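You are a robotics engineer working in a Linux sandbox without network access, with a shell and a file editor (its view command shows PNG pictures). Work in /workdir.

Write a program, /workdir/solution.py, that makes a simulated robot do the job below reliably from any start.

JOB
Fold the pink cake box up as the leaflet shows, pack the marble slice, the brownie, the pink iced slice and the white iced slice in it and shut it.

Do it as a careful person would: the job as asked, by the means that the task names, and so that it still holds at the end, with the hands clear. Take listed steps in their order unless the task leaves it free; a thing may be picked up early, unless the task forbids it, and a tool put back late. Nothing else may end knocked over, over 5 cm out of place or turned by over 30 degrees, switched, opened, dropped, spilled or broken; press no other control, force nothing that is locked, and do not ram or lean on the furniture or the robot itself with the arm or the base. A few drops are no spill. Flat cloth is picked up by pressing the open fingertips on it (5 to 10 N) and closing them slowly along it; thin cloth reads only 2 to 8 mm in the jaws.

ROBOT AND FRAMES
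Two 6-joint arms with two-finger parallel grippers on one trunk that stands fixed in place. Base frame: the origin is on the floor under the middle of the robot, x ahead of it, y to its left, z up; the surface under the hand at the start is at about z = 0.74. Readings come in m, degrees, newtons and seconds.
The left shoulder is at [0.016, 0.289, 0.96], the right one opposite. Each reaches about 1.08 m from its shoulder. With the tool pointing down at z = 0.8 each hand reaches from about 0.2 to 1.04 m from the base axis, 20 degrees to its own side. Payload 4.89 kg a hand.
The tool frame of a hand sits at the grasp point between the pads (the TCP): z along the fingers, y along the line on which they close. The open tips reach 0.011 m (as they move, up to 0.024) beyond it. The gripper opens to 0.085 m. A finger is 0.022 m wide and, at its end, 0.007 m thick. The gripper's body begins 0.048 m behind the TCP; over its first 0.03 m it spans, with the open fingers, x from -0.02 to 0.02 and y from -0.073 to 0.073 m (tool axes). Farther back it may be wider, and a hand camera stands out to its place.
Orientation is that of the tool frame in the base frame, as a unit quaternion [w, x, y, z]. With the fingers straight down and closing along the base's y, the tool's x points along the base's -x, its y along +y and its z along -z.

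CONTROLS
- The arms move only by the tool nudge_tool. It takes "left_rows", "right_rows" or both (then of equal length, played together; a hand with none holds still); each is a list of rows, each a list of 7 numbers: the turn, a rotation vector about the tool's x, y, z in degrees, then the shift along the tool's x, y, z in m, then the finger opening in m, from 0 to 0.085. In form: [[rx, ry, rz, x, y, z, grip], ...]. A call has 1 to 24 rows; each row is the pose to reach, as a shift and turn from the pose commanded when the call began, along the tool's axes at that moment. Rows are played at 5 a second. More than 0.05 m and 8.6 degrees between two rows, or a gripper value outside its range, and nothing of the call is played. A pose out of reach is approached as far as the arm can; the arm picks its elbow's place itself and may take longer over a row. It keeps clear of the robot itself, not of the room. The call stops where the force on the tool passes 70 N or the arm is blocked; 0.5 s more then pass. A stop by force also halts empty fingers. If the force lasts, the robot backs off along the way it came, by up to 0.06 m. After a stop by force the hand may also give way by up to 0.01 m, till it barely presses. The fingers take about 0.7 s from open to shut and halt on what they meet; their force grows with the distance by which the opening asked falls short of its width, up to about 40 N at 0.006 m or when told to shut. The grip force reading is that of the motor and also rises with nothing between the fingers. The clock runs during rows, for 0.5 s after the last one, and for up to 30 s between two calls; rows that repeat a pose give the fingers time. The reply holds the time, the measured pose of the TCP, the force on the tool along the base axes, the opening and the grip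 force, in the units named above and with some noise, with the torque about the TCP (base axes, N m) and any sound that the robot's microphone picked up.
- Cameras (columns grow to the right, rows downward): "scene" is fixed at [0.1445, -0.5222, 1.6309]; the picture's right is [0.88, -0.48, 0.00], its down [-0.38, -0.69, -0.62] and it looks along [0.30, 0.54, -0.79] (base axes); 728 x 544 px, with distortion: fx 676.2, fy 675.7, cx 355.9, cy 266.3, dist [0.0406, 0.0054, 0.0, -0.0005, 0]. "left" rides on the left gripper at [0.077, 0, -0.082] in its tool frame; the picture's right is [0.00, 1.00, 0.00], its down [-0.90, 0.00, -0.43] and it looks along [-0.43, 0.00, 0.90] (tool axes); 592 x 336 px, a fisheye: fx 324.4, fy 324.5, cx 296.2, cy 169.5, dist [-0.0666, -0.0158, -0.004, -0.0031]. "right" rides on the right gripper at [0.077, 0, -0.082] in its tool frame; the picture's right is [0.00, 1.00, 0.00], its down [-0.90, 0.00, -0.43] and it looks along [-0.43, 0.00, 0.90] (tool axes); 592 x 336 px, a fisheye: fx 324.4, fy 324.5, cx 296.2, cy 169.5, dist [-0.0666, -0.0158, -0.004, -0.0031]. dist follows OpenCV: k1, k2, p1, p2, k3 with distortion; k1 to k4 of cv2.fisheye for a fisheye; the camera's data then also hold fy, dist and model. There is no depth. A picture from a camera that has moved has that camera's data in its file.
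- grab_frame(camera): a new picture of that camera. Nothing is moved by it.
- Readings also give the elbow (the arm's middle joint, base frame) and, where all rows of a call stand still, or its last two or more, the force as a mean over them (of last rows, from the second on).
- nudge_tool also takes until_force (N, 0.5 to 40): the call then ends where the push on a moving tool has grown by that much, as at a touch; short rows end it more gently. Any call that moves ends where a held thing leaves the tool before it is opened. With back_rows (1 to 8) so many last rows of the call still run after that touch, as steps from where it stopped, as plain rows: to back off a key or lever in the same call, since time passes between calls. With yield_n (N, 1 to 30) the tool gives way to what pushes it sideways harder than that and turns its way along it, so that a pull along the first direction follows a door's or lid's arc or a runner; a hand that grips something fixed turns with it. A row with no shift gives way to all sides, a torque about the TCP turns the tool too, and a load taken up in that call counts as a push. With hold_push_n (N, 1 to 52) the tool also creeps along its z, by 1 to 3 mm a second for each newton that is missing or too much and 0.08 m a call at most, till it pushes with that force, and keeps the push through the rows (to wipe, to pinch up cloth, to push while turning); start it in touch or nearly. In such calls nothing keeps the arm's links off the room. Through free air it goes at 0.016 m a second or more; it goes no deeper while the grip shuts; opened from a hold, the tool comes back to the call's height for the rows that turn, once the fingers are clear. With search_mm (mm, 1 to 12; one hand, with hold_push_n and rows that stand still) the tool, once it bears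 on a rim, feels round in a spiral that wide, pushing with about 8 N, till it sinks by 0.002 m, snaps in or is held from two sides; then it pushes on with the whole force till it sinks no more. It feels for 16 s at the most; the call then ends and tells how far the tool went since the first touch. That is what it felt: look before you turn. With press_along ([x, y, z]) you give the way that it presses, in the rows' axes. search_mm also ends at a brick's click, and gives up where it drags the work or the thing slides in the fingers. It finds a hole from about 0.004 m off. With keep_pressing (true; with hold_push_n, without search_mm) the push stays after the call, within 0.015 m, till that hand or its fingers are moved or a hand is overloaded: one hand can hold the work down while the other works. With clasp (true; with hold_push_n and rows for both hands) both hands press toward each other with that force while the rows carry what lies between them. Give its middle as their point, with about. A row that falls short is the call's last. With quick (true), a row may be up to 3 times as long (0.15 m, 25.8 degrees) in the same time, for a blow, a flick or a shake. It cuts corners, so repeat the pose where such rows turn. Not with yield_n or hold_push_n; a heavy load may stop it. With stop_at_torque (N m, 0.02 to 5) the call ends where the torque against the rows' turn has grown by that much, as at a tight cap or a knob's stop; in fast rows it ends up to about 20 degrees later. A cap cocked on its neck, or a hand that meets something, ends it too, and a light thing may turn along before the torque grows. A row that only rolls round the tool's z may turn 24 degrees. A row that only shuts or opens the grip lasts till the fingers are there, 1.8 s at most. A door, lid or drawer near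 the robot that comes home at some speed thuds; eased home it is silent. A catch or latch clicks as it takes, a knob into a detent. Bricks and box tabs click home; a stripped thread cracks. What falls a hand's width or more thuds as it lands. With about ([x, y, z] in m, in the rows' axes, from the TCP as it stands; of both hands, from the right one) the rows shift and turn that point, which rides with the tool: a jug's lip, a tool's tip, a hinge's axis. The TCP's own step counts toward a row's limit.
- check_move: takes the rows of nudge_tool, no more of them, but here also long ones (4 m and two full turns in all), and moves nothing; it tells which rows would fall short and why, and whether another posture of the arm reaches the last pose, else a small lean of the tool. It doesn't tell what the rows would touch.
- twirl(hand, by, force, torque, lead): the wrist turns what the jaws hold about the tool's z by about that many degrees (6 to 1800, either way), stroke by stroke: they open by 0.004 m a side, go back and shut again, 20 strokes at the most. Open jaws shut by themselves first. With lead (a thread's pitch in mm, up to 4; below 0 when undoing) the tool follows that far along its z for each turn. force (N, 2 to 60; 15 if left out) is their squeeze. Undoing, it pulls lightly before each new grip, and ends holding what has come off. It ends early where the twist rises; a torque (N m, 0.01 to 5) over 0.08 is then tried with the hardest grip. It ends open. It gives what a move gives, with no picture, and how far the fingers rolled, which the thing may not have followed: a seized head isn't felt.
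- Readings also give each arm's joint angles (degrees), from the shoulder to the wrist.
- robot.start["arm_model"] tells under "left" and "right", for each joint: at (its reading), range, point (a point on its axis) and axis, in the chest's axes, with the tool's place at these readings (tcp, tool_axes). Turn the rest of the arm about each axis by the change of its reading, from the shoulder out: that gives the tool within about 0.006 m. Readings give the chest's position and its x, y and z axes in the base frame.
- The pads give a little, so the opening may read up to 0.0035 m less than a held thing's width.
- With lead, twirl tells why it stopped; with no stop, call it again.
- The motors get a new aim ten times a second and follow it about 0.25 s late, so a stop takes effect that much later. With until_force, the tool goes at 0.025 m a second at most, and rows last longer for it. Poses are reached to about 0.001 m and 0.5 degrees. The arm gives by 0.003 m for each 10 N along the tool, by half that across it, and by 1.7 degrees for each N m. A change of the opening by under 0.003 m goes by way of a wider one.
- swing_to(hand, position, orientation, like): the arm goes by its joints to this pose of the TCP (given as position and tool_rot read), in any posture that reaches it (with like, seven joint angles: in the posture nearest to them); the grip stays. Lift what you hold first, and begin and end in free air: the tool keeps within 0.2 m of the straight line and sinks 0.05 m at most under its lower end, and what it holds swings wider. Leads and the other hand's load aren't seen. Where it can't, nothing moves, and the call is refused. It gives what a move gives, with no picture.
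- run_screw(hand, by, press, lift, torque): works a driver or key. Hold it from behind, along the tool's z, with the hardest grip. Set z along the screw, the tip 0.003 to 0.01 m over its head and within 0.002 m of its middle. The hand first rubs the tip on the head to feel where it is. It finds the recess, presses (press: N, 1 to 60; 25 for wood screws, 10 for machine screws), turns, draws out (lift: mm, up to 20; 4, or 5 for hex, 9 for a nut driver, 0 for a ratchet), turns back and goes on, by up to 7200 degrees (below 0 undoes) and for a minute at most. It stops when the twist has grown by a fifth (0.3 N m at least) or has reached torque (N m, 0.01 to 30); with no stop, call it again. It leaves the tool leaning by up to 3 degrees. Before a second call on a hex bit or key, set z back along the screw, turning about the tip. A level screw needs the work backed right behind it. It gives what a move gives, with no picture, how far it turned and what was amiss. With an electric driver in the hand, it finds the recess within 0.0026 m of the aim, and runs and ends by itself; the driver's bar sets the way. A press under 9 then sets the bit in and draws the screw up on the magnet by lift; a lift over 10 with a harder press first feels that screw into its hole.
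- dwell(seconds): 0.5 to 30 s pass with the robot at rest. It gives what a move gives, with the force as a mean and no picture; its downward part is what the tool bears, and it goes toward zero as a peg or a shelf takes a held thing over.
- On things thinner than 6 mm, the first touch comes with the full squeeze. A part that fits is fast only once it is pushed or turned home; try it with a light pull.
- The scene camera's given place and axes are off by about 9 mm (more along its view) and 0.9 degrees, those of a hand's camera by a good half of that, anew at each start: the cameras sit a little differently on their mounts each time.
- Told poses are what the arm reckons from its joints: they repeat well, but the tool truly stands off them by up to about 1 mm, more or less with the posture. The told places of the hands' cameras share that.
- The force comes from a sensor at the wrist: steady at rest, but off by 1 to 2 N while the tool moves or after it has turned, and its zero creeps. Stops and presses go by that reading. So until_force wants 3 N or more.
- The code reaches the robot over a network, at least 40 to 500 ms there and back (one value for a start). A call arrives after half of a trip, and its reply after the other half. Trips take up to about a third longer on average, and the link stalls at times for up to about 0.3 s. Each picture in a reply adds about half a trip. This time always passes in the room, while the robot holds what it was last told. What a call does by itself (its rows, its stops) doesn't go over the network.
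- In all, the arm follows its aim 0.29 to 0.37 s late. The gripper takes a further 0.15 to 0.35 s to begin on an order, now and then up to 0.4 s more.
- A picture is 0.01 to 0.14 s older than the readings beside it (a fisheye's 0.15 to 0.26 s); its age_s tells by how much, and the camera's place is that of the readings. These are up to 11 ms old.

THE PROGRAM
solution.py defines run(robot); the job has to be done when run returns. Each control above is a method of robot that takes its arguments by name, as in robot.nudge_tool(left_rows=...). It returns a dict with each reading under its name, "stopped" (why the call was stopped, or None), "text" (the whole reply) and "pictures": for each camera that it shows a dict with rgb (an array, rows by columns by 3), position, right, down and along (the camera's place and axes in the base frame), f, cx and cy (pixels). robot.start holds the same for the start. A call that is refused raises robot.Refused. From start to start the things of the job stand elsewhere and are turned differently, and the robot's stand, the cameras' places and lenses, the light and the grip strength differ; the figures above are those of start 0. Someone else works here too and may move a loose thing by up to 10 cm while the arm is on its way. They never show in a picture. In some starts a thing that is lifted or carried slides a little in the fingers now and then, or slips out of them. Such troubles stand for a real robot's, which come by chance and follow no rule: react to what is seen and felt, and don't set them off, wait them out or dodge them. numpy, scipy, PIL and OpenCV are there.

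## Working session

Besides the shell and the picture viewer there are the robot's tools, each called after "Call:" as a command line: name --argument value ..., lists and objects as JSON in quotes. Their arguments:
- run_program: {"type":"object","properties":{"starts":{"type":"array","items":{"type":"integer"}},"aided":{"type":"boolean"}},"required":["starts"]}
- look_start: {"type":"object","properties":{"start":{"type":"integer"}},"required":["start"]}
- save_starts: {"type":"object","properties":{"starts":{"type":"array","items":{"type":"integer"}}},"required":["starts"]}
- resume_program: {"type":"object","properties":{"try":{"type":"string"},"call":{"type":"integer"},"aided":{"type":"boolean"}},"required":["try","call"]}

Start 0 reads:
clock: 0.0
left_position: [0.5897, 0.1012, 1.0792]
left_tool_rot: [0.0, 0.0, 1.0, 0.001]
left_ft_force: [0.0, 0.0, 0.0]
left_torque: [0.0, 0.0, 0.0]
left_gripper_width: 0.0851
left_grip_force: 0.1
left_joint angles: [18.6, 15.7, 0.0, 81.3, 97.0, 90.0, 18.6]
left_elbow: [0.166, 0.377, 1.369]
right_position: [0.4777, -0.4476, 1.0302]
right_tool_rot: [0.0, -0.001, 1.0, 0.0]
right_ft_force: [0.0, 0.0, 0.0]
right_torque: [0.0, 0.0, 0.0]
right_gripper_width: 0.0851
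right_grip_force: 0.0
right_joint angles: [-22.5, -11.0, 0.0, 116.5, 105.5, 90.0, -22.5]
right_elbow: [-0.012, -0.382, 1.3769]
chest position: [0.0001, -0.0, 0.96]
chest axes: [[1.0, 0.0004, 0.0], [-0.0004, 1.0, 0.0], [0.0, 0.0, 1.0]]
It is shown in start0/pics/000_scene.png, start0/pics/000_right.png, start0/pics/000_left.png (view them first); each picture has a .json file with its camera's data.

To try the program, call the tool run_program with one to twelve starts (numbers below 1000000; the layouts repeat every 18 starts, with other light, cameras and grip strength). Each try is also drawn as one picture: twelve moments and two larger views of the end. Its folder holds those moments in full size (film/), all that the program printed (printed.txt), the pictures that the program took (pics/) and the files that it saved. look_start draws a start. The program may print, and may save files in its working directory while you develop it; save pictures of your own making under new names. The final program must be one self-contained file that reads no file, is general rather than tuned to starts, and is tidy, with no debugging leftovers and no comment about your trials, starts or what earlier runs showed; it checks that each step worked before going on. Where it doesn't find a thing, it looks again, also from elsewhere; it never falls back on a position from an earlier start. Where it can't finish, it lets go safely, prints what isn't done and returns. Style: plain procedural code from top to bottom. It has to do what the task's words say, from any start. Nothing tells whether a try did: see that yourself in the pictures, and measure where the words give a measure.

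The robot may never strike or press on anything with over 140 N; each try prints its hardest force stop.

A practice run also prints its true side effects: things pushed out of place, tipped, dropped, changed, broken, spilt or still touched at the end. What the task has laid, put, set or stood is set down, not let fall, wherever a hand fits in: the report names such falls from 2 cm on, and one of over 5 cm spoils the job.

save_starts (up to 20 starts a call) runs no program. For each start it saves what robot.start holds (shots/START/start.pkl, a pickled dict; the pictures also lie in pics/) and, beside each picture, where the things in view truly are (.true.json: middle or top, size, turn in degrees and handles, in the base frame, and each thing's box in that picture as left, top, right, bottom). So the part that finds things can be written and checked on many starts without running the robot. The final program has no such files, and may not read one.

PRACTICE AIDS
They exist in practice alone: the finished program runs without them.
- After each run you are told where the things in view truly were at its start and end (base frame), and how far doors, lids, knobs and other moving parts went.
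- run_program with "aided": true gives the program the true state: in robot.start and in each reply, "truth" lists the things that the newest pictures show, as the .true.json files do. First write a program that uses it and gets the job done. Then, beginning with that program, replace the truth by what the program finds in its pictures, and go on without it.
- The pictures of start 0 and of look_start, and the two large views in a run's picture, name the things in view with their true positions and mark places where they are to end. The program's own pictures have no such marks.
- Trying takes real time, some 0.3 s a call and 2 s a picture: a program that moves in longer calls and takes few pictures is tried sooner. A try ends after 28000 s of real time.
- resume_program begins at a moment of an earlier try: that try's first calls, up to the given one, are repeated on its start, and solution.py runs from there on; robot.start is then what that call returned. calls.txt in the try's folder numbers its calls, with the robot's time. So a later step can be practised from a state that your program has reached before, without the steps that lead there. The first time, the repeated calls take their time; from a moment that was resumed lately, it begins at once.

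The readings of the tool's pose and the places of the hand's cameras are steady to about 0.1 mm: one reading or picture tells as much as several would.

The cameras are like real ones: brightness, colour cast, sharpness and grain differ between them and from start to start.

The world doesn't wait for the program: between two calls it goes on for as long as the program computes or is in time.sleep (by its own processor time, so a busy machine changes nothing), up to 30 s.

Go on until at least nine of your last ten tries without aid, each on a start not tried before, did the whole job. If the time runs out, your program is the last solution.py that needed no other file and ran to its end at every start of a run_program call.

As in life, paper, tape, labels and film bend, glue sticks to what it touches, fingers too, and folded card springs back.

```bash
cd /workdir; ls -laR . | head -50; cat start0/pics/*.json; nproc; free -g; python3 -V
```

```text
.:
total 16
drwxr-xr-x  4 agent agent 4096 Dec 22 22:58 .
drwxr-xr-x 22 root  root  4096 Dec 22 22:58 ..
drwxr-xr-x  2 agent agent 4096 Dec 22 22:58 pics
drwxr-xr-x  3 agent agent 4096 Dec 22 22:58 start0

./pics:
total 8
drwxr-xr-x 2 agent agent 4096 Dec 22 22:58 .
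drwxr-xr-x 4 agent agent 4096 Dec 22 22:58 ..

./start0:
total 12
drwxr-xr-x 3 agent agent 4096 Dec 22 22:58 .
drwxr-xr-x 4 agent agent 4096 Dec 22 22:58 ..
drwxr-xr-x 2 agent agent 4096 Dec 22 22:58 pics

./start0/pics:
total 1124
drwxr-xr-x 2 agent agent   4096 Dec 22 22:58 .
drwxr-xr-x 3 agent agent   4096 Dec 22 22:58 ..
-rw-r--r-- 1 agent agent    272 Jan  1  1970 000_left.json
-rw-r--r-- 1 agent agent 287727 Jan  1  1970 000_left.png
-rw-r--r-- 1 agent agent    275 Jan  1  1970 000_right.json
-rw-r--r-- 1 agent agent 311966 Jan  1  1970 000_right.png
-rw-r--r-- 1 agent agent    272 Jan  1  1970 000_scene.json
-rw-r--r-- 1 agent agent 521200 Jan  1  1970 000_scene.png
{"position": [0.5136, 0.1018, 1.1601], "right": [-0.0006, 1.0, 0.0008], "down": [0.9032, 0.0001, 0.4291], "along": [0.4291, 0.001, -0.9032], "f": 324.4, "cx": 296.2, "cy": 169.5, "fy": 324.5, "dist": [-0.0666, -0.0158, -0.004, -0.0031], "model": "fisheye", "age_s": 0.178}{"position": [0.4001, -0.4486, 1.1118], "right": [-0.0009, 1.0, -0.0002], "down": [0.9031, 0.0009, 0.4295], "along": [0.4295, 0.0003, -0.9031], "f": 324.4, "cx": 296.2, "cy": 169.5, "fy": 324.5, "dist": [-0.0666, -0.0158, -0.004, -0.0031], "model": "fisheye", "age_s": 0.233}{"position": [0.1445, -0.5222, 1.6309], "right": [0.876, -0.4823, 0.0], "down": [-0.3786, -0.6877, -0.6195], "along": [0.2988, 0.5427, -0.785], "f": 676.2, "cx": 355.9, "cy": 266.3, "fy": 675.7, "dist": [0.0406, 0.0054, 0.0, -0.0005, 0], "model": "radial", "age_s": 0.043}2
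               total        used        free      shared  buff/cache   available
Mem:               3           0           3           0           0           3
Swap:              0           0           0
Python 3.13.15
```

View /workdir/start0/pics/000_scene.png

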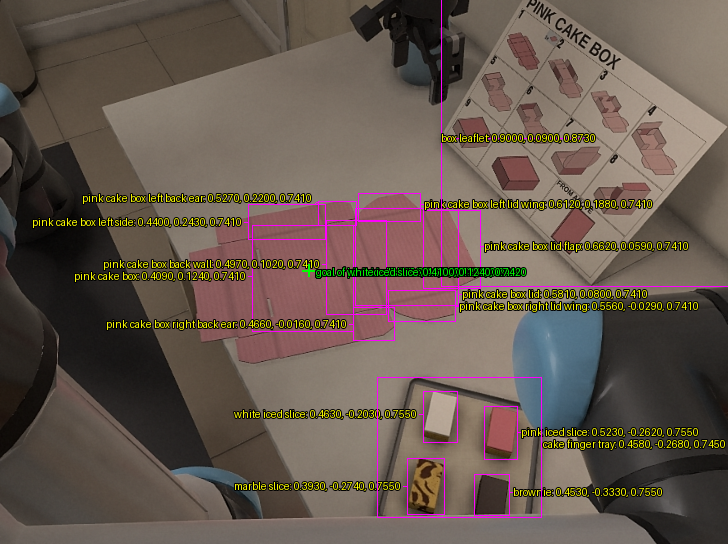

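View /workdir/start0/pics/000_right.png

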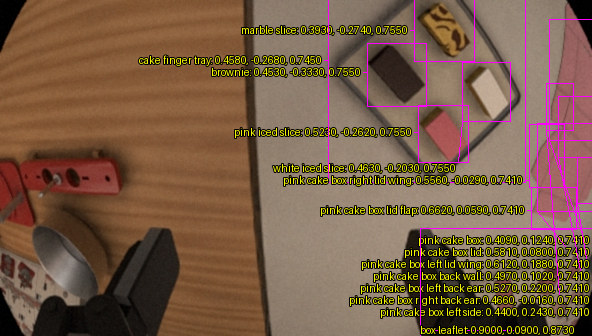

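View /workdir/start0/pics/000_left.png

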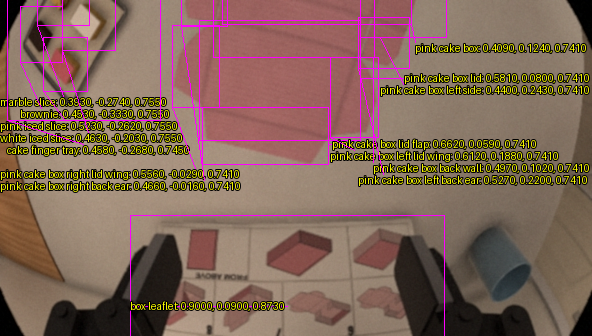

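Call:
save_starts --starts '[0,1,2,3,4,5,6,7,8,9,10,11,12,13,14,15,16,17]'

```text
shots/0: start.pkl, pics/000_scene.true.json, pics/000_right.true.json, pics/000_left.true.json
shots/1: start.pkl, pics/000_scene.true.json, pics/000_right.true.json, pics/000_left.true.json
shots/2: start.pkl, pics/000_scene.true.json, pics/000_right.true.json, pics/000_left.true.json
shots/3: start.pkl, pics/000_scene.true.json, pics/000_right.true.json, pics/000_left.true.json
shots/4: start.pkl, pics/000_scene.true.json, pics/000_right.true.json, pics/000_left.true.json
shots/5: start.pkl, pics/000_scene.true.json, pics/000_right.true.json, pics/000_left.true.json
shots/6: start.pkl, pics/000_scene.true.json, pics/000_right.true.json, pics/000_left.true.json
shots/7: start.pkl, pics/000_scene.true.json, pics/000_right.true.json, pics/000_left.true.json
shots/8: start.pkl, pics/000_scene.true.json, pics/000_right.true.json, pics/000_left.true.json
shots/9: start.pkl, pics/000_scene.true.json, pics/000_right.true.json, pics/000_left.true.json
shots/10: start.pkl, pics/000_scene.true.json, pics/000_right.true.json, pics/000_left.true.json
shots/11: start.pkl, pics/000_scene.true.json, pics/000_right.true.json, pics/000_left.true.json
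shots/12: start.pkl, pics/000_scene.true.json, pics/000_right.true.json, pics/000_left.true.json
shots/13: start.pkl, pics/000_scene.true.json, pics/000_right.true.json, pics/000_left.true.json
shots/14: start.pkl, pics/000_scene.true.json, pics/000_right.true.json, pics/000_left.true.json
shots/15: start.pkl, pics/000_scene.true.json, pics/000_right.true.json, pics/000_left.true.json
shots/16: start.pkl, pics/000_scene.true.json, pics/000_right.true.json, pics/000_left.true.json
shots/17: start.pkl, pics/000_scene.true.json, pics/000_right.true.json, pics/000_left.true.json
```

```bash
cd /workdir; ls -R shots/0; cat shots/0/pics/000_scene.true.json; echo; python3 -c "
import pickle
d=pickle.load(open('shots/0/start.pkl','rb'))
for k,v in d.items():
    if k!='pictures': print(k,':',v)
print({k:{a:(b if a!='rgb' else b.shape) for a,b in v.items()} for k,v in d['pictures'].items()})
"
```

```text
shots/0:
pics
start.pkl

shots/0/pics:
000_left.json
000_left.png
000_left.true.json
000_right.json
000_right.png
000_right.true.json
000_scene.json
000_scene.png
000_scene.true.json
{"time_s": 0.0, "things": [{"name": "pink cake box", "centre": [0.409, 0.124, 0.741], "size": [0.192, 0.129, 0.002], "yaw": -104.0, "tilt": 0, "foot_top_z": [0.74, 0.742], "box": [252, 225, 353, 331]}, {"name": "marble slice", "centre": [0.393, -0.274, 0.755], "size": [0.034, 0.06, 0.023], "yaw": -45.0, "tilt": 0, "foot_top_z": [0.744, 0.767], "box": [407, 458, 444, 514]}, {"name": "pink cake box inside", "top": [0.41, 0.124, 0.742], "size": [0.166, 0.096], "yaw": -104.0}, {"name": "brownie", "centre": [0.453, -0.333, 0.755], "size": [0.034, 0.06, 0.023], "yaw": -45.0, "tilt": 0, "foot_top_z": [0.744, 0.767], "box": [474, 474, 509, 515]}, {"name": "pink iced slice", "centre": [0.523, -0.262, 0.755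], "size": [0.034, 0.06, 0.023], "yaw": -45.0, "tilt": 0, "foot_top_z": [0.744, 0.767], "box": [484, 406, 517, 459]}, {"name": "white iced slice", "centre": [0.463, -0.203, 0.755], "size": [0.034, 0.06, 0.023], "yaw": -45.0, "tilt": 0, "foot_top_z": [0.744, 0.767], "box": [423, 391, 457, 442]}, {"name": "pink cake box lid", "centre": [0.581, 0.08, 0.741], "moves": "turns", "axis": [-0.25, -0.97, 0.0], "pivot": [0.522, 0.095, 0.741], "now": -0.0, "shut_open": [90.0, 0.0], "box": [355, 208, 458, 305]}, {"name": "cake finger tray", "centre": [0.458, -0.268, 0.745], "size": [0.19, 0.21, 0.011], "yaw": -45.0, "tilt": 0, "foot_top_z": [0.74, 0.751], "box": [377, 377, 541, 517]}, {"name": "pink cake box lid flap", "centre": [0.662, 0.059, 0.741], "handles": [[0.676, 0.056, 0.741]], "moves": "turns", "axis": [-0.25, -0.97, 0.0], "pivot": [0.64, 0.065, 0.741], "now": -0.0, "shut_open": [90.0, 0.0], "box": [423, 210, 480, 288]}, {"name": "pink cake box left lid wing", "centre": [0.612, 0.188, 0.741], "handles": [[0.629, 0.201, 0.741]], "moves": "turns", "axis": [0.97, -0.25, 0.0], "pivot": [0.605, 0.17, 0.741], "now": 0.0, "shut_open": [90.0, 0.0], "box": [358, 193, 420, 221]}, {"name": "pink cake box back wall", "centre": [0.497, 0.102, 0.741], "moves": "turns", "axis": [-0.25, -0.97, 0.0], "pivot": [0.472, 0.108, 0.741], "now": -0.0, "shut_open": [90.0, 0.0], "box": [326, 220, 386, 314]}, {"name": "pink cake box right lid wing", "centre": [0.556, -0.029, 0.741], "handles": [[0.564, -0.049, 0.741]], "moves": "turns", "axis": [-0.97, 0.25, 0.0], "pivot": [0.558, -0.01, 0.741], "now": 0.0, "shut_open": [90.0, 0.0], "box": [388, 290, 455, 321]}, {"name": "pink cake box left back ear", "centre": [0.527, 0.22, 0.741], "handles": [[0.545, 0.204, 0.741]], "moves": "turns", "axis": [-0.25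, -0.97, 0.0], "pivot": [0.5, 0.228, 0.741], "now": 0.0, "shut_open": [90.0, 0.0], "box": [318, 201, 356, 225]}, {"name": "pink cake box right back ear", "centre": [0.466, -0.016, 0.741], "handles": [[0.487, -0.017, 0.741]], "moves": "turns", "axis": [-0.25, -0.97, 0.0], "pivot": [0.439, -0.01, 0.741], "now": 0.0, "shut_open": [90.0, 0.0], "box": [353, 307, 394, 340]}, {"name": "pink cake box left side", "centre": [0.44, 0.243, 0.741], "moves": "turns", "axis": [0.97, -0.25, 0.0], "pivot": [0.433, 0.217, 0.741], "now": -0.0, "shut_open": [90.0, 0.0], "box": [248, 204, 325, 239]}, {"name": "box leaflet", "centre": [0.9, 0.09, 0.873], "size": [0.42, 0.193, 0.265], "yaw": -88.0, "tilt": 0, "foot_top_z": [0.74, 1.005], "box": [441, -14, 730, 286]}]}
stopped : None
text : clock: 0.0
left_position: [0.5897, 0.1012, 1.0792]
left_tool_rot: [0.0, 0.0, 1.0, 0.001]
left_ft_force: [0.0, 0.0, 0.0]
left_torque: [0.0, 0.0, 0.0]
left_gripper_width: 0.0851
left_grip_force: 0.1
left_joint angles: [18.6, 15.7, 0.0, 81.3, 97.0, 90.0, 18.6]
left_elbow: [0.166, 0.377, 1.369]
right_position: [0.4777, -0.4476, 1.0302]
right_tool_rot: [0.0, -0.001, 1.0, 0.0]
right_ft_force: [0.0, 0.0, 0.0]
right_torque: [0.0, 0.0, 0.0]
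right_gripper_width: 0.0851
right_grip_force: 0.0
right_joint angles: [-22.5, -11.0, 0.0, 116.5, 105.5, 90.0, -22.5]
right_elbow: [-0.012, -0.382, 1.3769]
chest position: [0.0001, -0.0, 0.96]
chest axes: [[1.0, 0.0004, 0.0], [-0.0004, 1.0, 0.0], [0.0, 0.0, 1.0]]
clock : 0.0
left_position : [0.5897, 0.1012, 1.0792]
left_tool_rot : [0.0, 0.0, 1.0, 0.001]
left_ft_force : [0.0, 0.0, 0.0]
left_torque : [0.0, 0.0, 0.0]
left_gripper_width : 0.0851
left_grip_force : 0.1
left_joint angles : [18.6, 15.7, 0.0, 81.3, 97.0, 90.0, 18.6]
left_elbow : [0.166, 0.377, 1.369]
right_position : [0.4777, -0.4476, 1.0302]
right_tool_rot : [0.0, -0.001, 1.0, 0.0]
right_ft_force : [0.0, 0.0, 0.0]
right_torque : [0.0, 0.0, 0.0]
right_gripper_width : 0.0851
right_grip_force : 0.0
right_joint angles : [-22.5, -11.0, 0.0, 116.5, 105.5, 90.0, -22.5]
right_elbow : [-0.012, -0.382, 1.3769]
chest position : [0.0001, -0.0, 0.96]
chest axes : [[1.0, 0.0004, 0.0], [-0.0004, 1.0, 0.0], [0.0, 0.0, 1.0]]
arm_model : {'left': {'at': [18.58, 15.68, 0.0, 81.32, 96.97, 90.04, 18.61], 'range': [[-170.0, 170.0], [-95.0, 112.0], [0.0, 0.0], [2.0, 164.0], [-66.0, 273.0], [-170.0, 170.0], [-175.0, 175.0]], 'point': [[0.06, 0.42, 0.0], [0.016, 0.2892, 0.0], [0.016, 0.2892, 0.0], [0.1666, 0.3768, 0.4092], [0.5354, 0.2528, 0.3614], [0.4949, 0.1324, 0.3614], [0.5897, 0.1006, 0.2613]], 'axis': [[0.0, 0.0, -1.0], [0.3187, 0.9479, 0.0], [0.0, 0.0, 0.0], [0.3187, 0.9479, 0.0], [-0.3187, -0.9479, 0.0], [0.9479, -0.3187, -0.0006], [0.0003, -0.0009, 1.0]], 'slides': [False, False, False, False, False, False, False], 'tcp': [0.5897, 0.1007, 0.1193], 'tool_axes': [[-1.0, -0.0004, 0.0003], [-0.0004, 1.0, 0.0009], [-0.0003, 0.0009, -1.0]]}, 'right': {'at': [-22.5, -11.0, 0.0, 116.54, 105.55, 90.01, -22.54], 'range': [[-170.0, 170.0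], [-95.0, 112.0], [0.0, 0.0], [2.0, 164.0], [-66.0, 273.0], [-170.0, 170.0], [-175.0, 175.0]], 'point': [[0.06, -0.42, 0.0], [0.1128, -0.2925, 0.0], [0.1128, -0.2925, 0.0], [-0.0123, -0.3825, 0.4172], [0.3367, -0.527, 0.3122], [0.3853, -0.4097, 0.3122], [0.4777, -0.448, 0.2122]], 'axis': [[0.0, 0.0, 1.0], [0.3826, 0.9239, 0.0], [0.0, 0.0, 0.0], [0.3826, 0.9239, 0.0], [-0.3826, -0.9239, 0.0], [-0.9239, 0.3826, -0.0003], [0.0002, -0.0002, -1.0]], 'slides': [False, False, False, False, False, False, False], 'tcp': [0.4777, -0.448, 0.0702], 'tool_axes': [[-1.0, -0.0007, -0.0002], [-0.0007, 1.0, -0.0002], [0.0002, -0.0002, -1.0]]}}
{'scene': {'position': array([ 0.1445, -0.5222,  1.6309]), 'right': array([ 0.876 , -0.4823,  0.    ]), 'down': array([-0.3786, -0.6877, -0.6195]), 'along': array([ 0.2988,  0.5427, -0.785 ]), 'f': 676.2, 'cx': 355.9, 'cy': 266.3, 'fy': 675.7, 'dist': array([ 0.0406,  0.0054,  0.    , -0.0005,  0.    ]), 'model': 'radial', 'age_s': 0.043, 'rgb': (544, 728, 3)}, 'right': {'position': array([ 0.4001, -0.4486,  1.1118]), 'right': array([-9.e-04,  1.e+00, -2.e-04]), 'down': array([9.031e-01, 9.000e-04, 4.295e-01]), 'along': array([ 4.295e-01,  3.000e-04, -9.031e-01]), 'f': 324.4, 'cx': 296.2, 'cy': 169.5, 'fy': 324.5, 'dist': array([-0.0666, -0.0158, -0.004 , -0.0031]), 'model': 'fisheye', 'age_s': 0.233, 'rgb': (336, 592, 3)}, 'left': {'position': array([0.5136, 0.1018, 1.1601]), 'right': array([-6.e-04,  1.e+00,  8.e-04]), 'down': array([9.032e-01, 1.000e-04, 4.291e-01]), 'along': array([ 0.4291,  0.001 , -0.9032]), 'f': 324.4, 'cx': 296.2, 'cy': 169.5, 'fy': 324.5, 'dist': array([-0.0666, -0.0158, -0.004 , -0.0031]), 'model': 'fisheye', 'age_s': 0.178, 'rgb': (336, 592, 3)}}
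```

```bash
cd /workdir; mkdir -p w; python3 -c "
import pickle, cv2, numpy as np
ims=[]
for s in range(18):
    d=pickle.load(open(f'shots/{s}/start.pkl','rb'))
    im=d['pictures']['scene']['rgb'].copy()
    cv2.putText(im,str(s),(10,40),0,1.3,(255,255,0),2)
    ims.append(cv2.resize(im,(485,362),interpolation=cv2.INTER_AREA))
M=np.vstack([np.hstack(ims[i*3:i*3+3]) for i in range(3)])
cv2.imwrite('w/all_a.png',M[:,:,::-1])
M=np.vstack([np.hstack(ims[9+i*3:9+i*3+3]) for i in range(3)])
cv2.imwrite('w/all_b.png',M[:,:,::-1])
d=pickle.load(open(f'shots/0/start.pkl','rb'))
im=d['pictures']['scene']['rgb']
cv2.imwrite('w/leaf.png',cv2.resize(im[0:300,430:728],None,fx=4,fy=4,interpolation=cv2.INTER_CUBIC)[:,:,::-1])
cv2.imwrite('w/blank.png',cv2.resize(im[170:380,170:500],None,fx=4,fy=4,interpolation=cv2.INTER_CUBIC)[:,:,::-1])
import json
for s in range(18):
    th={}
    for c in ['scene','left','right']:
        for t in json.load(open(f'shots/{s}/pics/000_{c}.true.json'))['things']: th[t['name']]=t
    d=pickle.load(open(f'shots/{s}/start.pkl','rb'))
    print(s,[(n[:10],th[n]['centre'],th[n].get('yaw'),th[n].get('size')) for n in ['pink cake box','cake finger tray','box leaflet'] if n in th], d['left_position'],d['right_position'],d['chest position'])
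    print('    ',[(n[:10],t['centre'],t.get('yaw'),t.get('size')) for n,t in th.items() if 'box' not in n and 'tray' not in n])
"
```

```text
0 [('pink cake ', [0.409, 0.124, 0.741], -104.0, [0.192, 0.129, 0.002]), ('cake finge', [0.458, -0.268, 0.745], -45.0, [0.19, 0.21, 0.011]), ('box leafle', [0.9, 0.09, 0.873], -88.0, [0.42, 0.193, 0.265])] [0.5897, 0.1012, 1.0792] [0.4777, -0.4476, 1.0302] [0.0001, -0.0, 0.96]
     [('marble sli', [0.393, -0.274, 0.755], -45.0, [0.034, 0.06, 0.023]), ('brownie', [0.453, -0.333, 0.755], -45.0, [0.034, 0.06, 0.023]), ('pink iced ', [0.523, -0.262, 0.755], -45.0, [0.034, 0.06, 0.023]), ('white iced', [0.463, -0.203, 0.755], -45.0, [0.034, 0.06, 0.023])]
1 [('pink cake ', [0.379, 0.143, 0.741], -96.0, [0.192, 0.129, 0.002]), ('box leafle', [0.864, 0.229, 0.873], -86.0, [0.42, 0.193, 0.265])] [0.6888, 0.289, 0.9802] [0.6622, -0.361, 1.076] [0.0001, -0.0001, 0.96]
     [('marble sli', [0.378, -0.107, 0.755], -161.0, [0.034, 0.06, 0.023]), ('brownie', [0.299, -0.134, 0.755], -161.0, [0.034, 0.06, 0.023]), ('pink iced ', [0.331, -0.229, 0.755], -161.0, [0.034, 0.06, 0.023]), ('white iced', [0.411, -0.202, 0.755], -161.0, [0.034, 0.06, 0.023]), ('blue stone', [0.829, 0.595, 0.8], -90.0, [0.1, 0.1, 0.12])]
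2 [('pink cake ', [0.513, 0.165, 0.741], -90.0, [0.192, 0.129, 0.002])] [0.5447, 0.1312, 1.0455] [0.5524, -0.2946, 1.0737] [-0.0, 0.0, 0.96]
     [('marble sli', [0.541, -0.116, 0.755], -173.0, [0.034, 0.06, 0.023]), ('brownie', [0.458, -0.126, 0.755], -173.0, [0.034, 0.06, 0.023]), ('pink iced ', [0.469, -0.225, 0.755], -173.0, [0.034, 0.06, 0.023]), ('white iced', [0.553, -0.216, 0.755], -173.0, [0.034, 0.06, 0.023])]
3 [('pink cake ', [0.478, 0.266, 0.741], -61.0, [0.192, 0.129, 0.002]), ('cake finge', [0.516, -0.171, 0.745], 162.0, [0.19, 0.21, 0.011]), ('box leafle', [0.945, 0.286, 0.873], -91.0, [0.42, 0.193, 0.265])] [0.6379, 0.2565, 1.0388] [0.6537, -0.3216, 1.0112] [-0.0001, -0.0, 0.96]
     [('marble sli', [0.571, -0.137, 0.755], 162.0, [0.034, 0.06, 0.023]), ('brownie', [0.492, -0.111, 0.755], 162.0, [0.034, 0.06, 0.023]), ('pink iced ', [0.461, -0.206, 0.755], 162.0, [0.034, 0.06, 0.023]), ('white iced', [0.54, -0.232, 0.755], 162.0, [0.034, 0.06, 0.023])]
4 [('pink cake ', [0.373, 0.196, 0.741], -64.0, [0.192, 0.129, 0.002]), ('cake finge', [0.433, -0.119, 0.745], -91.0, [0.19, 0.21, 0.011]), ('box leafle', [0.851, 0.223, 0.873], -90.0, [0.42, 0.193, 0.265])] [0.6175, 0.2215, 1.0579] [0.5398, -0.1505, 1.0674] [0.0, -0.0001, 0.96]
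     [('marble sli', [0.384, -0.076, 0.755], -91.0, [0.034, 0.06, 0.023]), ('brownie', [0.383, -0.16, 0.755], -91.0, [0.034, 0.06, 0.023]), ('pink iced ', [0.483, -0.162, 0.755], -91.0, [0.034, 0.06, 0.023]), ('white iced', [0.484, -0.078, 0.755], -91.0, [0.034, 0.06, 0.023])]
5 [('pink cake ', [0.349, 0.169, 0.741], -83.0, [0.192, 0.129, 0.002]), ('cake finge', [0.396, -0.137, 0.745], -110.0, [0.19, 0.21, 0.011]), ('box leafle', [0.86, 0.248, 0.873], -86.0, [0.42, 0.193, 0.265])] [0.5669, 0.1901, 1.0425] [0.6535, -0.2824, 0.9647] [0.0002, -0.0003, 0.9599]
     [('marble sli', [0.363, -0.08, 0.755], -110.0, [0.034, 0.06, 0.023]), ('brownie', [0.334, -0.159, 0.755], -110.0, [0.034, 0.06, 0.023]), ('pink iced ', [0.428, -0.194, 0.755], -110.0, [0.034, 0.06, 0.023]), ('white iced', [0.457, -0.115, 0.755], -110.0, [0.034, 0.06, 0.023])]
6 [('pink cake ', [0.376, 0.255, 0.741], -106.0, [0.192, 0.129, 0.002]), ('box leafle', [0.852, 0.284, 0.873], -87.0, [0.42, 0.193, 0.265])] [0.6235, 0.2321, 0.9737] [0.6769, -0.257, 0.9828] [-0.0001, -0.0, 0.9598]
     [('marble sli', [0.445, -0.188, 0.755], 120.0, [0.034, 0.06, 0.023]), ('brownie', [0.403, -0.116, 0.755], 120.0, [0.034, 0.06, 0.023]), ('pink iced ', [0.316, -0.166, 0.755], 120.0, [0.034, 0.06, 0.023]), ('white iced', [0.359, -0.239, 0.755], 120.0, [0.034, 0.06, 0.023])]
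7 [('pink cake ', [0.508, 0.181, 0.741], -91.0, [0.192, 0.129, 0.002])] [0.5622, 0.2007, 1.0685] [0.6525, -0.3201, 1.0067] [-0.0001, 0.0001, 0.96]
     [('marble sli', [0.457, -0.132, 0.755], -170.0, [0.034, 0.06, 0.023]), ('brownie', [0.375, -0.147, 0.755], -170.0, [0.034, 0.06, 0.023]), ('pink iced ', [0.393, -0.246, 0.755], -170.0, [0.034, 0.06, 0.023]), ('white iced', [0.475, -0.23, 0.755], -170.0, [0.034, 0.06, 0.023])]
8 [('pink cake ', [0.362, 0.046, 0.741], -112.0, [0.192, 0.129, 0.002]), ('box leafle', [0.867, 0.113, 0.873], -91.0, [0.42, 0.193, 0.265])] [0.5602, -0.0148, 0.9744] [0.5969, -0.521, 1.0687] [0.0001, -0.0, 0.9598]
     [('marble sli', [0.393, -0.334, 0.756], 13.0, [0.034, 0.06, 0.023]), ('brownie', [0.475, -0.316, 0.756], 13.0, [0.034, 0.06, 0.023]), ('pink iced ', [0.453, -0.218, 0.757], 13.0, [0.034, 0.06, 0.023]), ('white iced', [0.371, -0.237, 0.757], 13.0, [0.034, 0.06, 0.023])]
9 [('pink cake ', [0.443, 0.207, 0.741], -77.0, [0.192, 0.129, 0.002]), ('cake finge', [0.499, -0.101, 0.745], 154.0, [0.19, 0.21, 0.011])] [0.5298, 0.1835, 1.0448] [0.5846, -0.2211, 1.057] [0.0, 0.0, 0.96]
     [('marble sli', [0.559, -0.074, 0.755], 154.0, [0.034, 0.06, 0.023]), ('brownie', [0.483, -0.038, 0.755], 154.0, [0.034, 0.06, 0.023]), ('pink iced ', [0.439, -0.128, 0.755], 154.0, [0.034, 0.06, 0.023]), ('white iced', [0.515, -0.164, 0.755], 154.0, [0.034, 0.06, 0.023])]
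10 [('pink cake ', [0.462, 0.215, 0.741], -75.0, [0.192, 0.129, 0.002]), ('cake finge', [0.514, -0.114, 0.745], 20.0, [0.19, 0.21, 0.011]), ('box leafle', [0.96, 0.156, 0.873], -91.0, [0.42, 0.193, 0.265])] [0.6589, 0.2446, 1.0266] [0.6674, -0.2788, 0.9934] [-0.0001, 0.0, 0.96]
     [('marble sli', [0.491, -0.175, 0.755], 20.0, [0.034, 0.06, 0.023]), ('brownie', [0.57, -0.147, 0.755], 20.0, [0.034, 0.06, 0.023]), ('pink iced ', [0.537, -0.053, 0.755], 20.0, [0.034, 0.06, 0.023]), ('white iced', [0.458, -0.081, 0.755], 20.0, [0.034, 0.06, 0.023])]
11 [('pink cake ', [0.389, 0.154, 0.741], -95.0, [0.192, 0.129, 0.002]), ('box leafle', [0.868, 0.216, 0.873], -91.0, [0.42, 0.193, 0.265])] [0.6039, 0.1523, 0.9876] [0.6314, -0.2798, 1.0577] [0.0002, -0.0002, 0.96]
     [('marble sli', [0.345, -0.174, 0.755], -33.0, [0.034, 0.06, 0.023]), ('brownie', [0.416, -0.219, 0.755], -33.0, [0.034, 0.06, 0.023]), ('pink iced ', [0.469, -0.134, 0.755], -33.0, [0.034, 0.06, 0.023]), ('white iced', [0.399, -0.089, 0.755], -33.0, [0.034, 0.06, 0.023])]
12 [('pink cake ', [0.431, 0.224, 0.741], -107.0, [0.192, 0.129, 0.002]), ('cake finge', [0.428, -0.215, 0.745], 88.0, [0.19, 0.21, 0.011]), ('box leafle', [0.9, 0.174, 0.873], -92.0, [0.42, 0.193, 0.265])] [0.6159, 0.1964, 1.0087] [0.5616, -0.3569, 1.0117] [0.0001, -0.0001, 0.9599]
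     [('marble sli', [0.477, -0.259, 0.755], 88.0, [0.034, 0.06, 0.023]), ('brownie', [0.479, -0.175, 0.755], 88.0, [0.034, 0.06, 0.023]), ('pink iced ', [0.379, -0.172, 0.755], 88.0, [0.034, 0.06, 0.023]), ('white iced', [0.377, -0.256, 0.755], 88.0, [0.034, 0.06, 0.023])]
13 [('pink cake ', [0.45, 0.186, 0.741], -93.0, [0.192, 0.129, 0.002]), ('cake finge', [0.527, -0.14, 0.745], -12.0, [0.19, 0.21, 0.011])] [0.6239, 0.2154, 1.0044] [0.6284, -0.3314, 1.0075] [-0.0001, 0.0001, 0.9599]
     [('marble sli', [0.475, -0.18, 0.755], -12.0, [0.034, 0.06, 0.023]), ('brownie', [0.558, -0.197, 0.755], -12.0, [0.034, 0.06, 0.023]), ('pink iced ', [0.578, -0.099, 0.755], -12.0, [0.034, 0.06, 0.023]), ('white iced', [0.496, -0.082, 0.755], -12.0, [0.034, 0.06, 0.023])]
14 [('pink cake ', [0.436, 0.069, 0.741], -73.0, [0.192, 0.129, 0.002])] [0.5536, 0.0862, 1.0109] [0.5845, -0.4321, 1.0248] [-0.0, 0.0001, 0.9599]
     [('marble sli', [0.497, -0.209, 0.755], 166.0, [0.034, 0.06, 0.023]), ('brownie', [0.416, -0.189, 0.755], 166.0, [0.034, 0.06, 0.023]), ('pink iced ', [0.391, -0.286, 0.755], 166.0, [0.034, 0.06, 0.023]), ('white iced', [0.473, -0.306, 0.755], 166.0, [0.034, 0.06, 0.023])]
15 [('pink cake ', [0.398, 0.171, 0.741], -89.0, [0.192, 0.129, 0.002]), ('cake finge', [0.411, -0.127, 0.745], 171.0, [0.19, 0.21, 0.011]), ('box leafle', [0.915, 0.165, 0.873], -89.0, [0.42, 0.193, 0.265])] [0.6569, 0.2674, 1.0792] [0.6164, -0.2993, 1.0779] [-0.0001, 0.0001, 0.96]
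     [('marble sli', [0.46, -0.084, 0.755], 171.0, [0.034, 0.06, 0.023]), ('brownie', [0.377, -0.071, 0.755], 171.0, [0.034, 0.06, 0.023]), ('pink iced ', [0.361, -0.17, 0.755], 171.0, [0.034, 0.06, 0.023]), ('white iced', [0.444, -0.183, 0.755], 171.0, [0.034, 0.06, 0.023])]
16 [('pink cake ', [0.357, 0.141, 0.741], -58.0, [0.192, 0.129, 0.002]), ('cake finge', [0.37, -0.234, 0.745], -115.0, [0.19, 0.21, 0.011]), ('box leafle', [0.851, 0.223, 0.873], -92.0, [0.42, 0.193, 0.265])] [0.5388, 0.1534, 1.0414] [0.6525, -0.2814, 0.9641] [-0.0001, -0.0001, 0.9601]
     [('marble sli', [0.343, -0.175, 0.755], -115.0, [0.034, 0.06, 0.023]), ('brownie', [0.307, -0.251, 0.755], -115.0, [0.034, 0.06, 0.023]), ('pink iced ', [0.397, -0.294, 0.755], -115.0, [0.034, 0.06, 0.023]), ('white iced', [0.433, -0.218, 0.755], -115.0, [0.034, 0.06, 0.023])]
17 [('pink cake ', [0.43, 0.182, 0.741], -115.0, [0.192, 0.129, 0.002])] [0.5352, 0.1664, 1.0439] [0.591, -0.2464, 1.0639] [0.0001, 0.0, 0.96]
     [('marble sli', [0.378, -0.184, 0.755], -33.0, [0.034, 0.06, 0.023]), ('brownie', [0.449, -0.23, 0.755], -33.0, [0.034, 0.06, 0.023]), ('pink iced ', [0.504, -0.147, 0.755], -33.0, [0.034, 0.06, 0.023]), ('white iced', [0.433, -0.101, 0.755], -33.0, [0.034, 0.06, 0.023])]
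```

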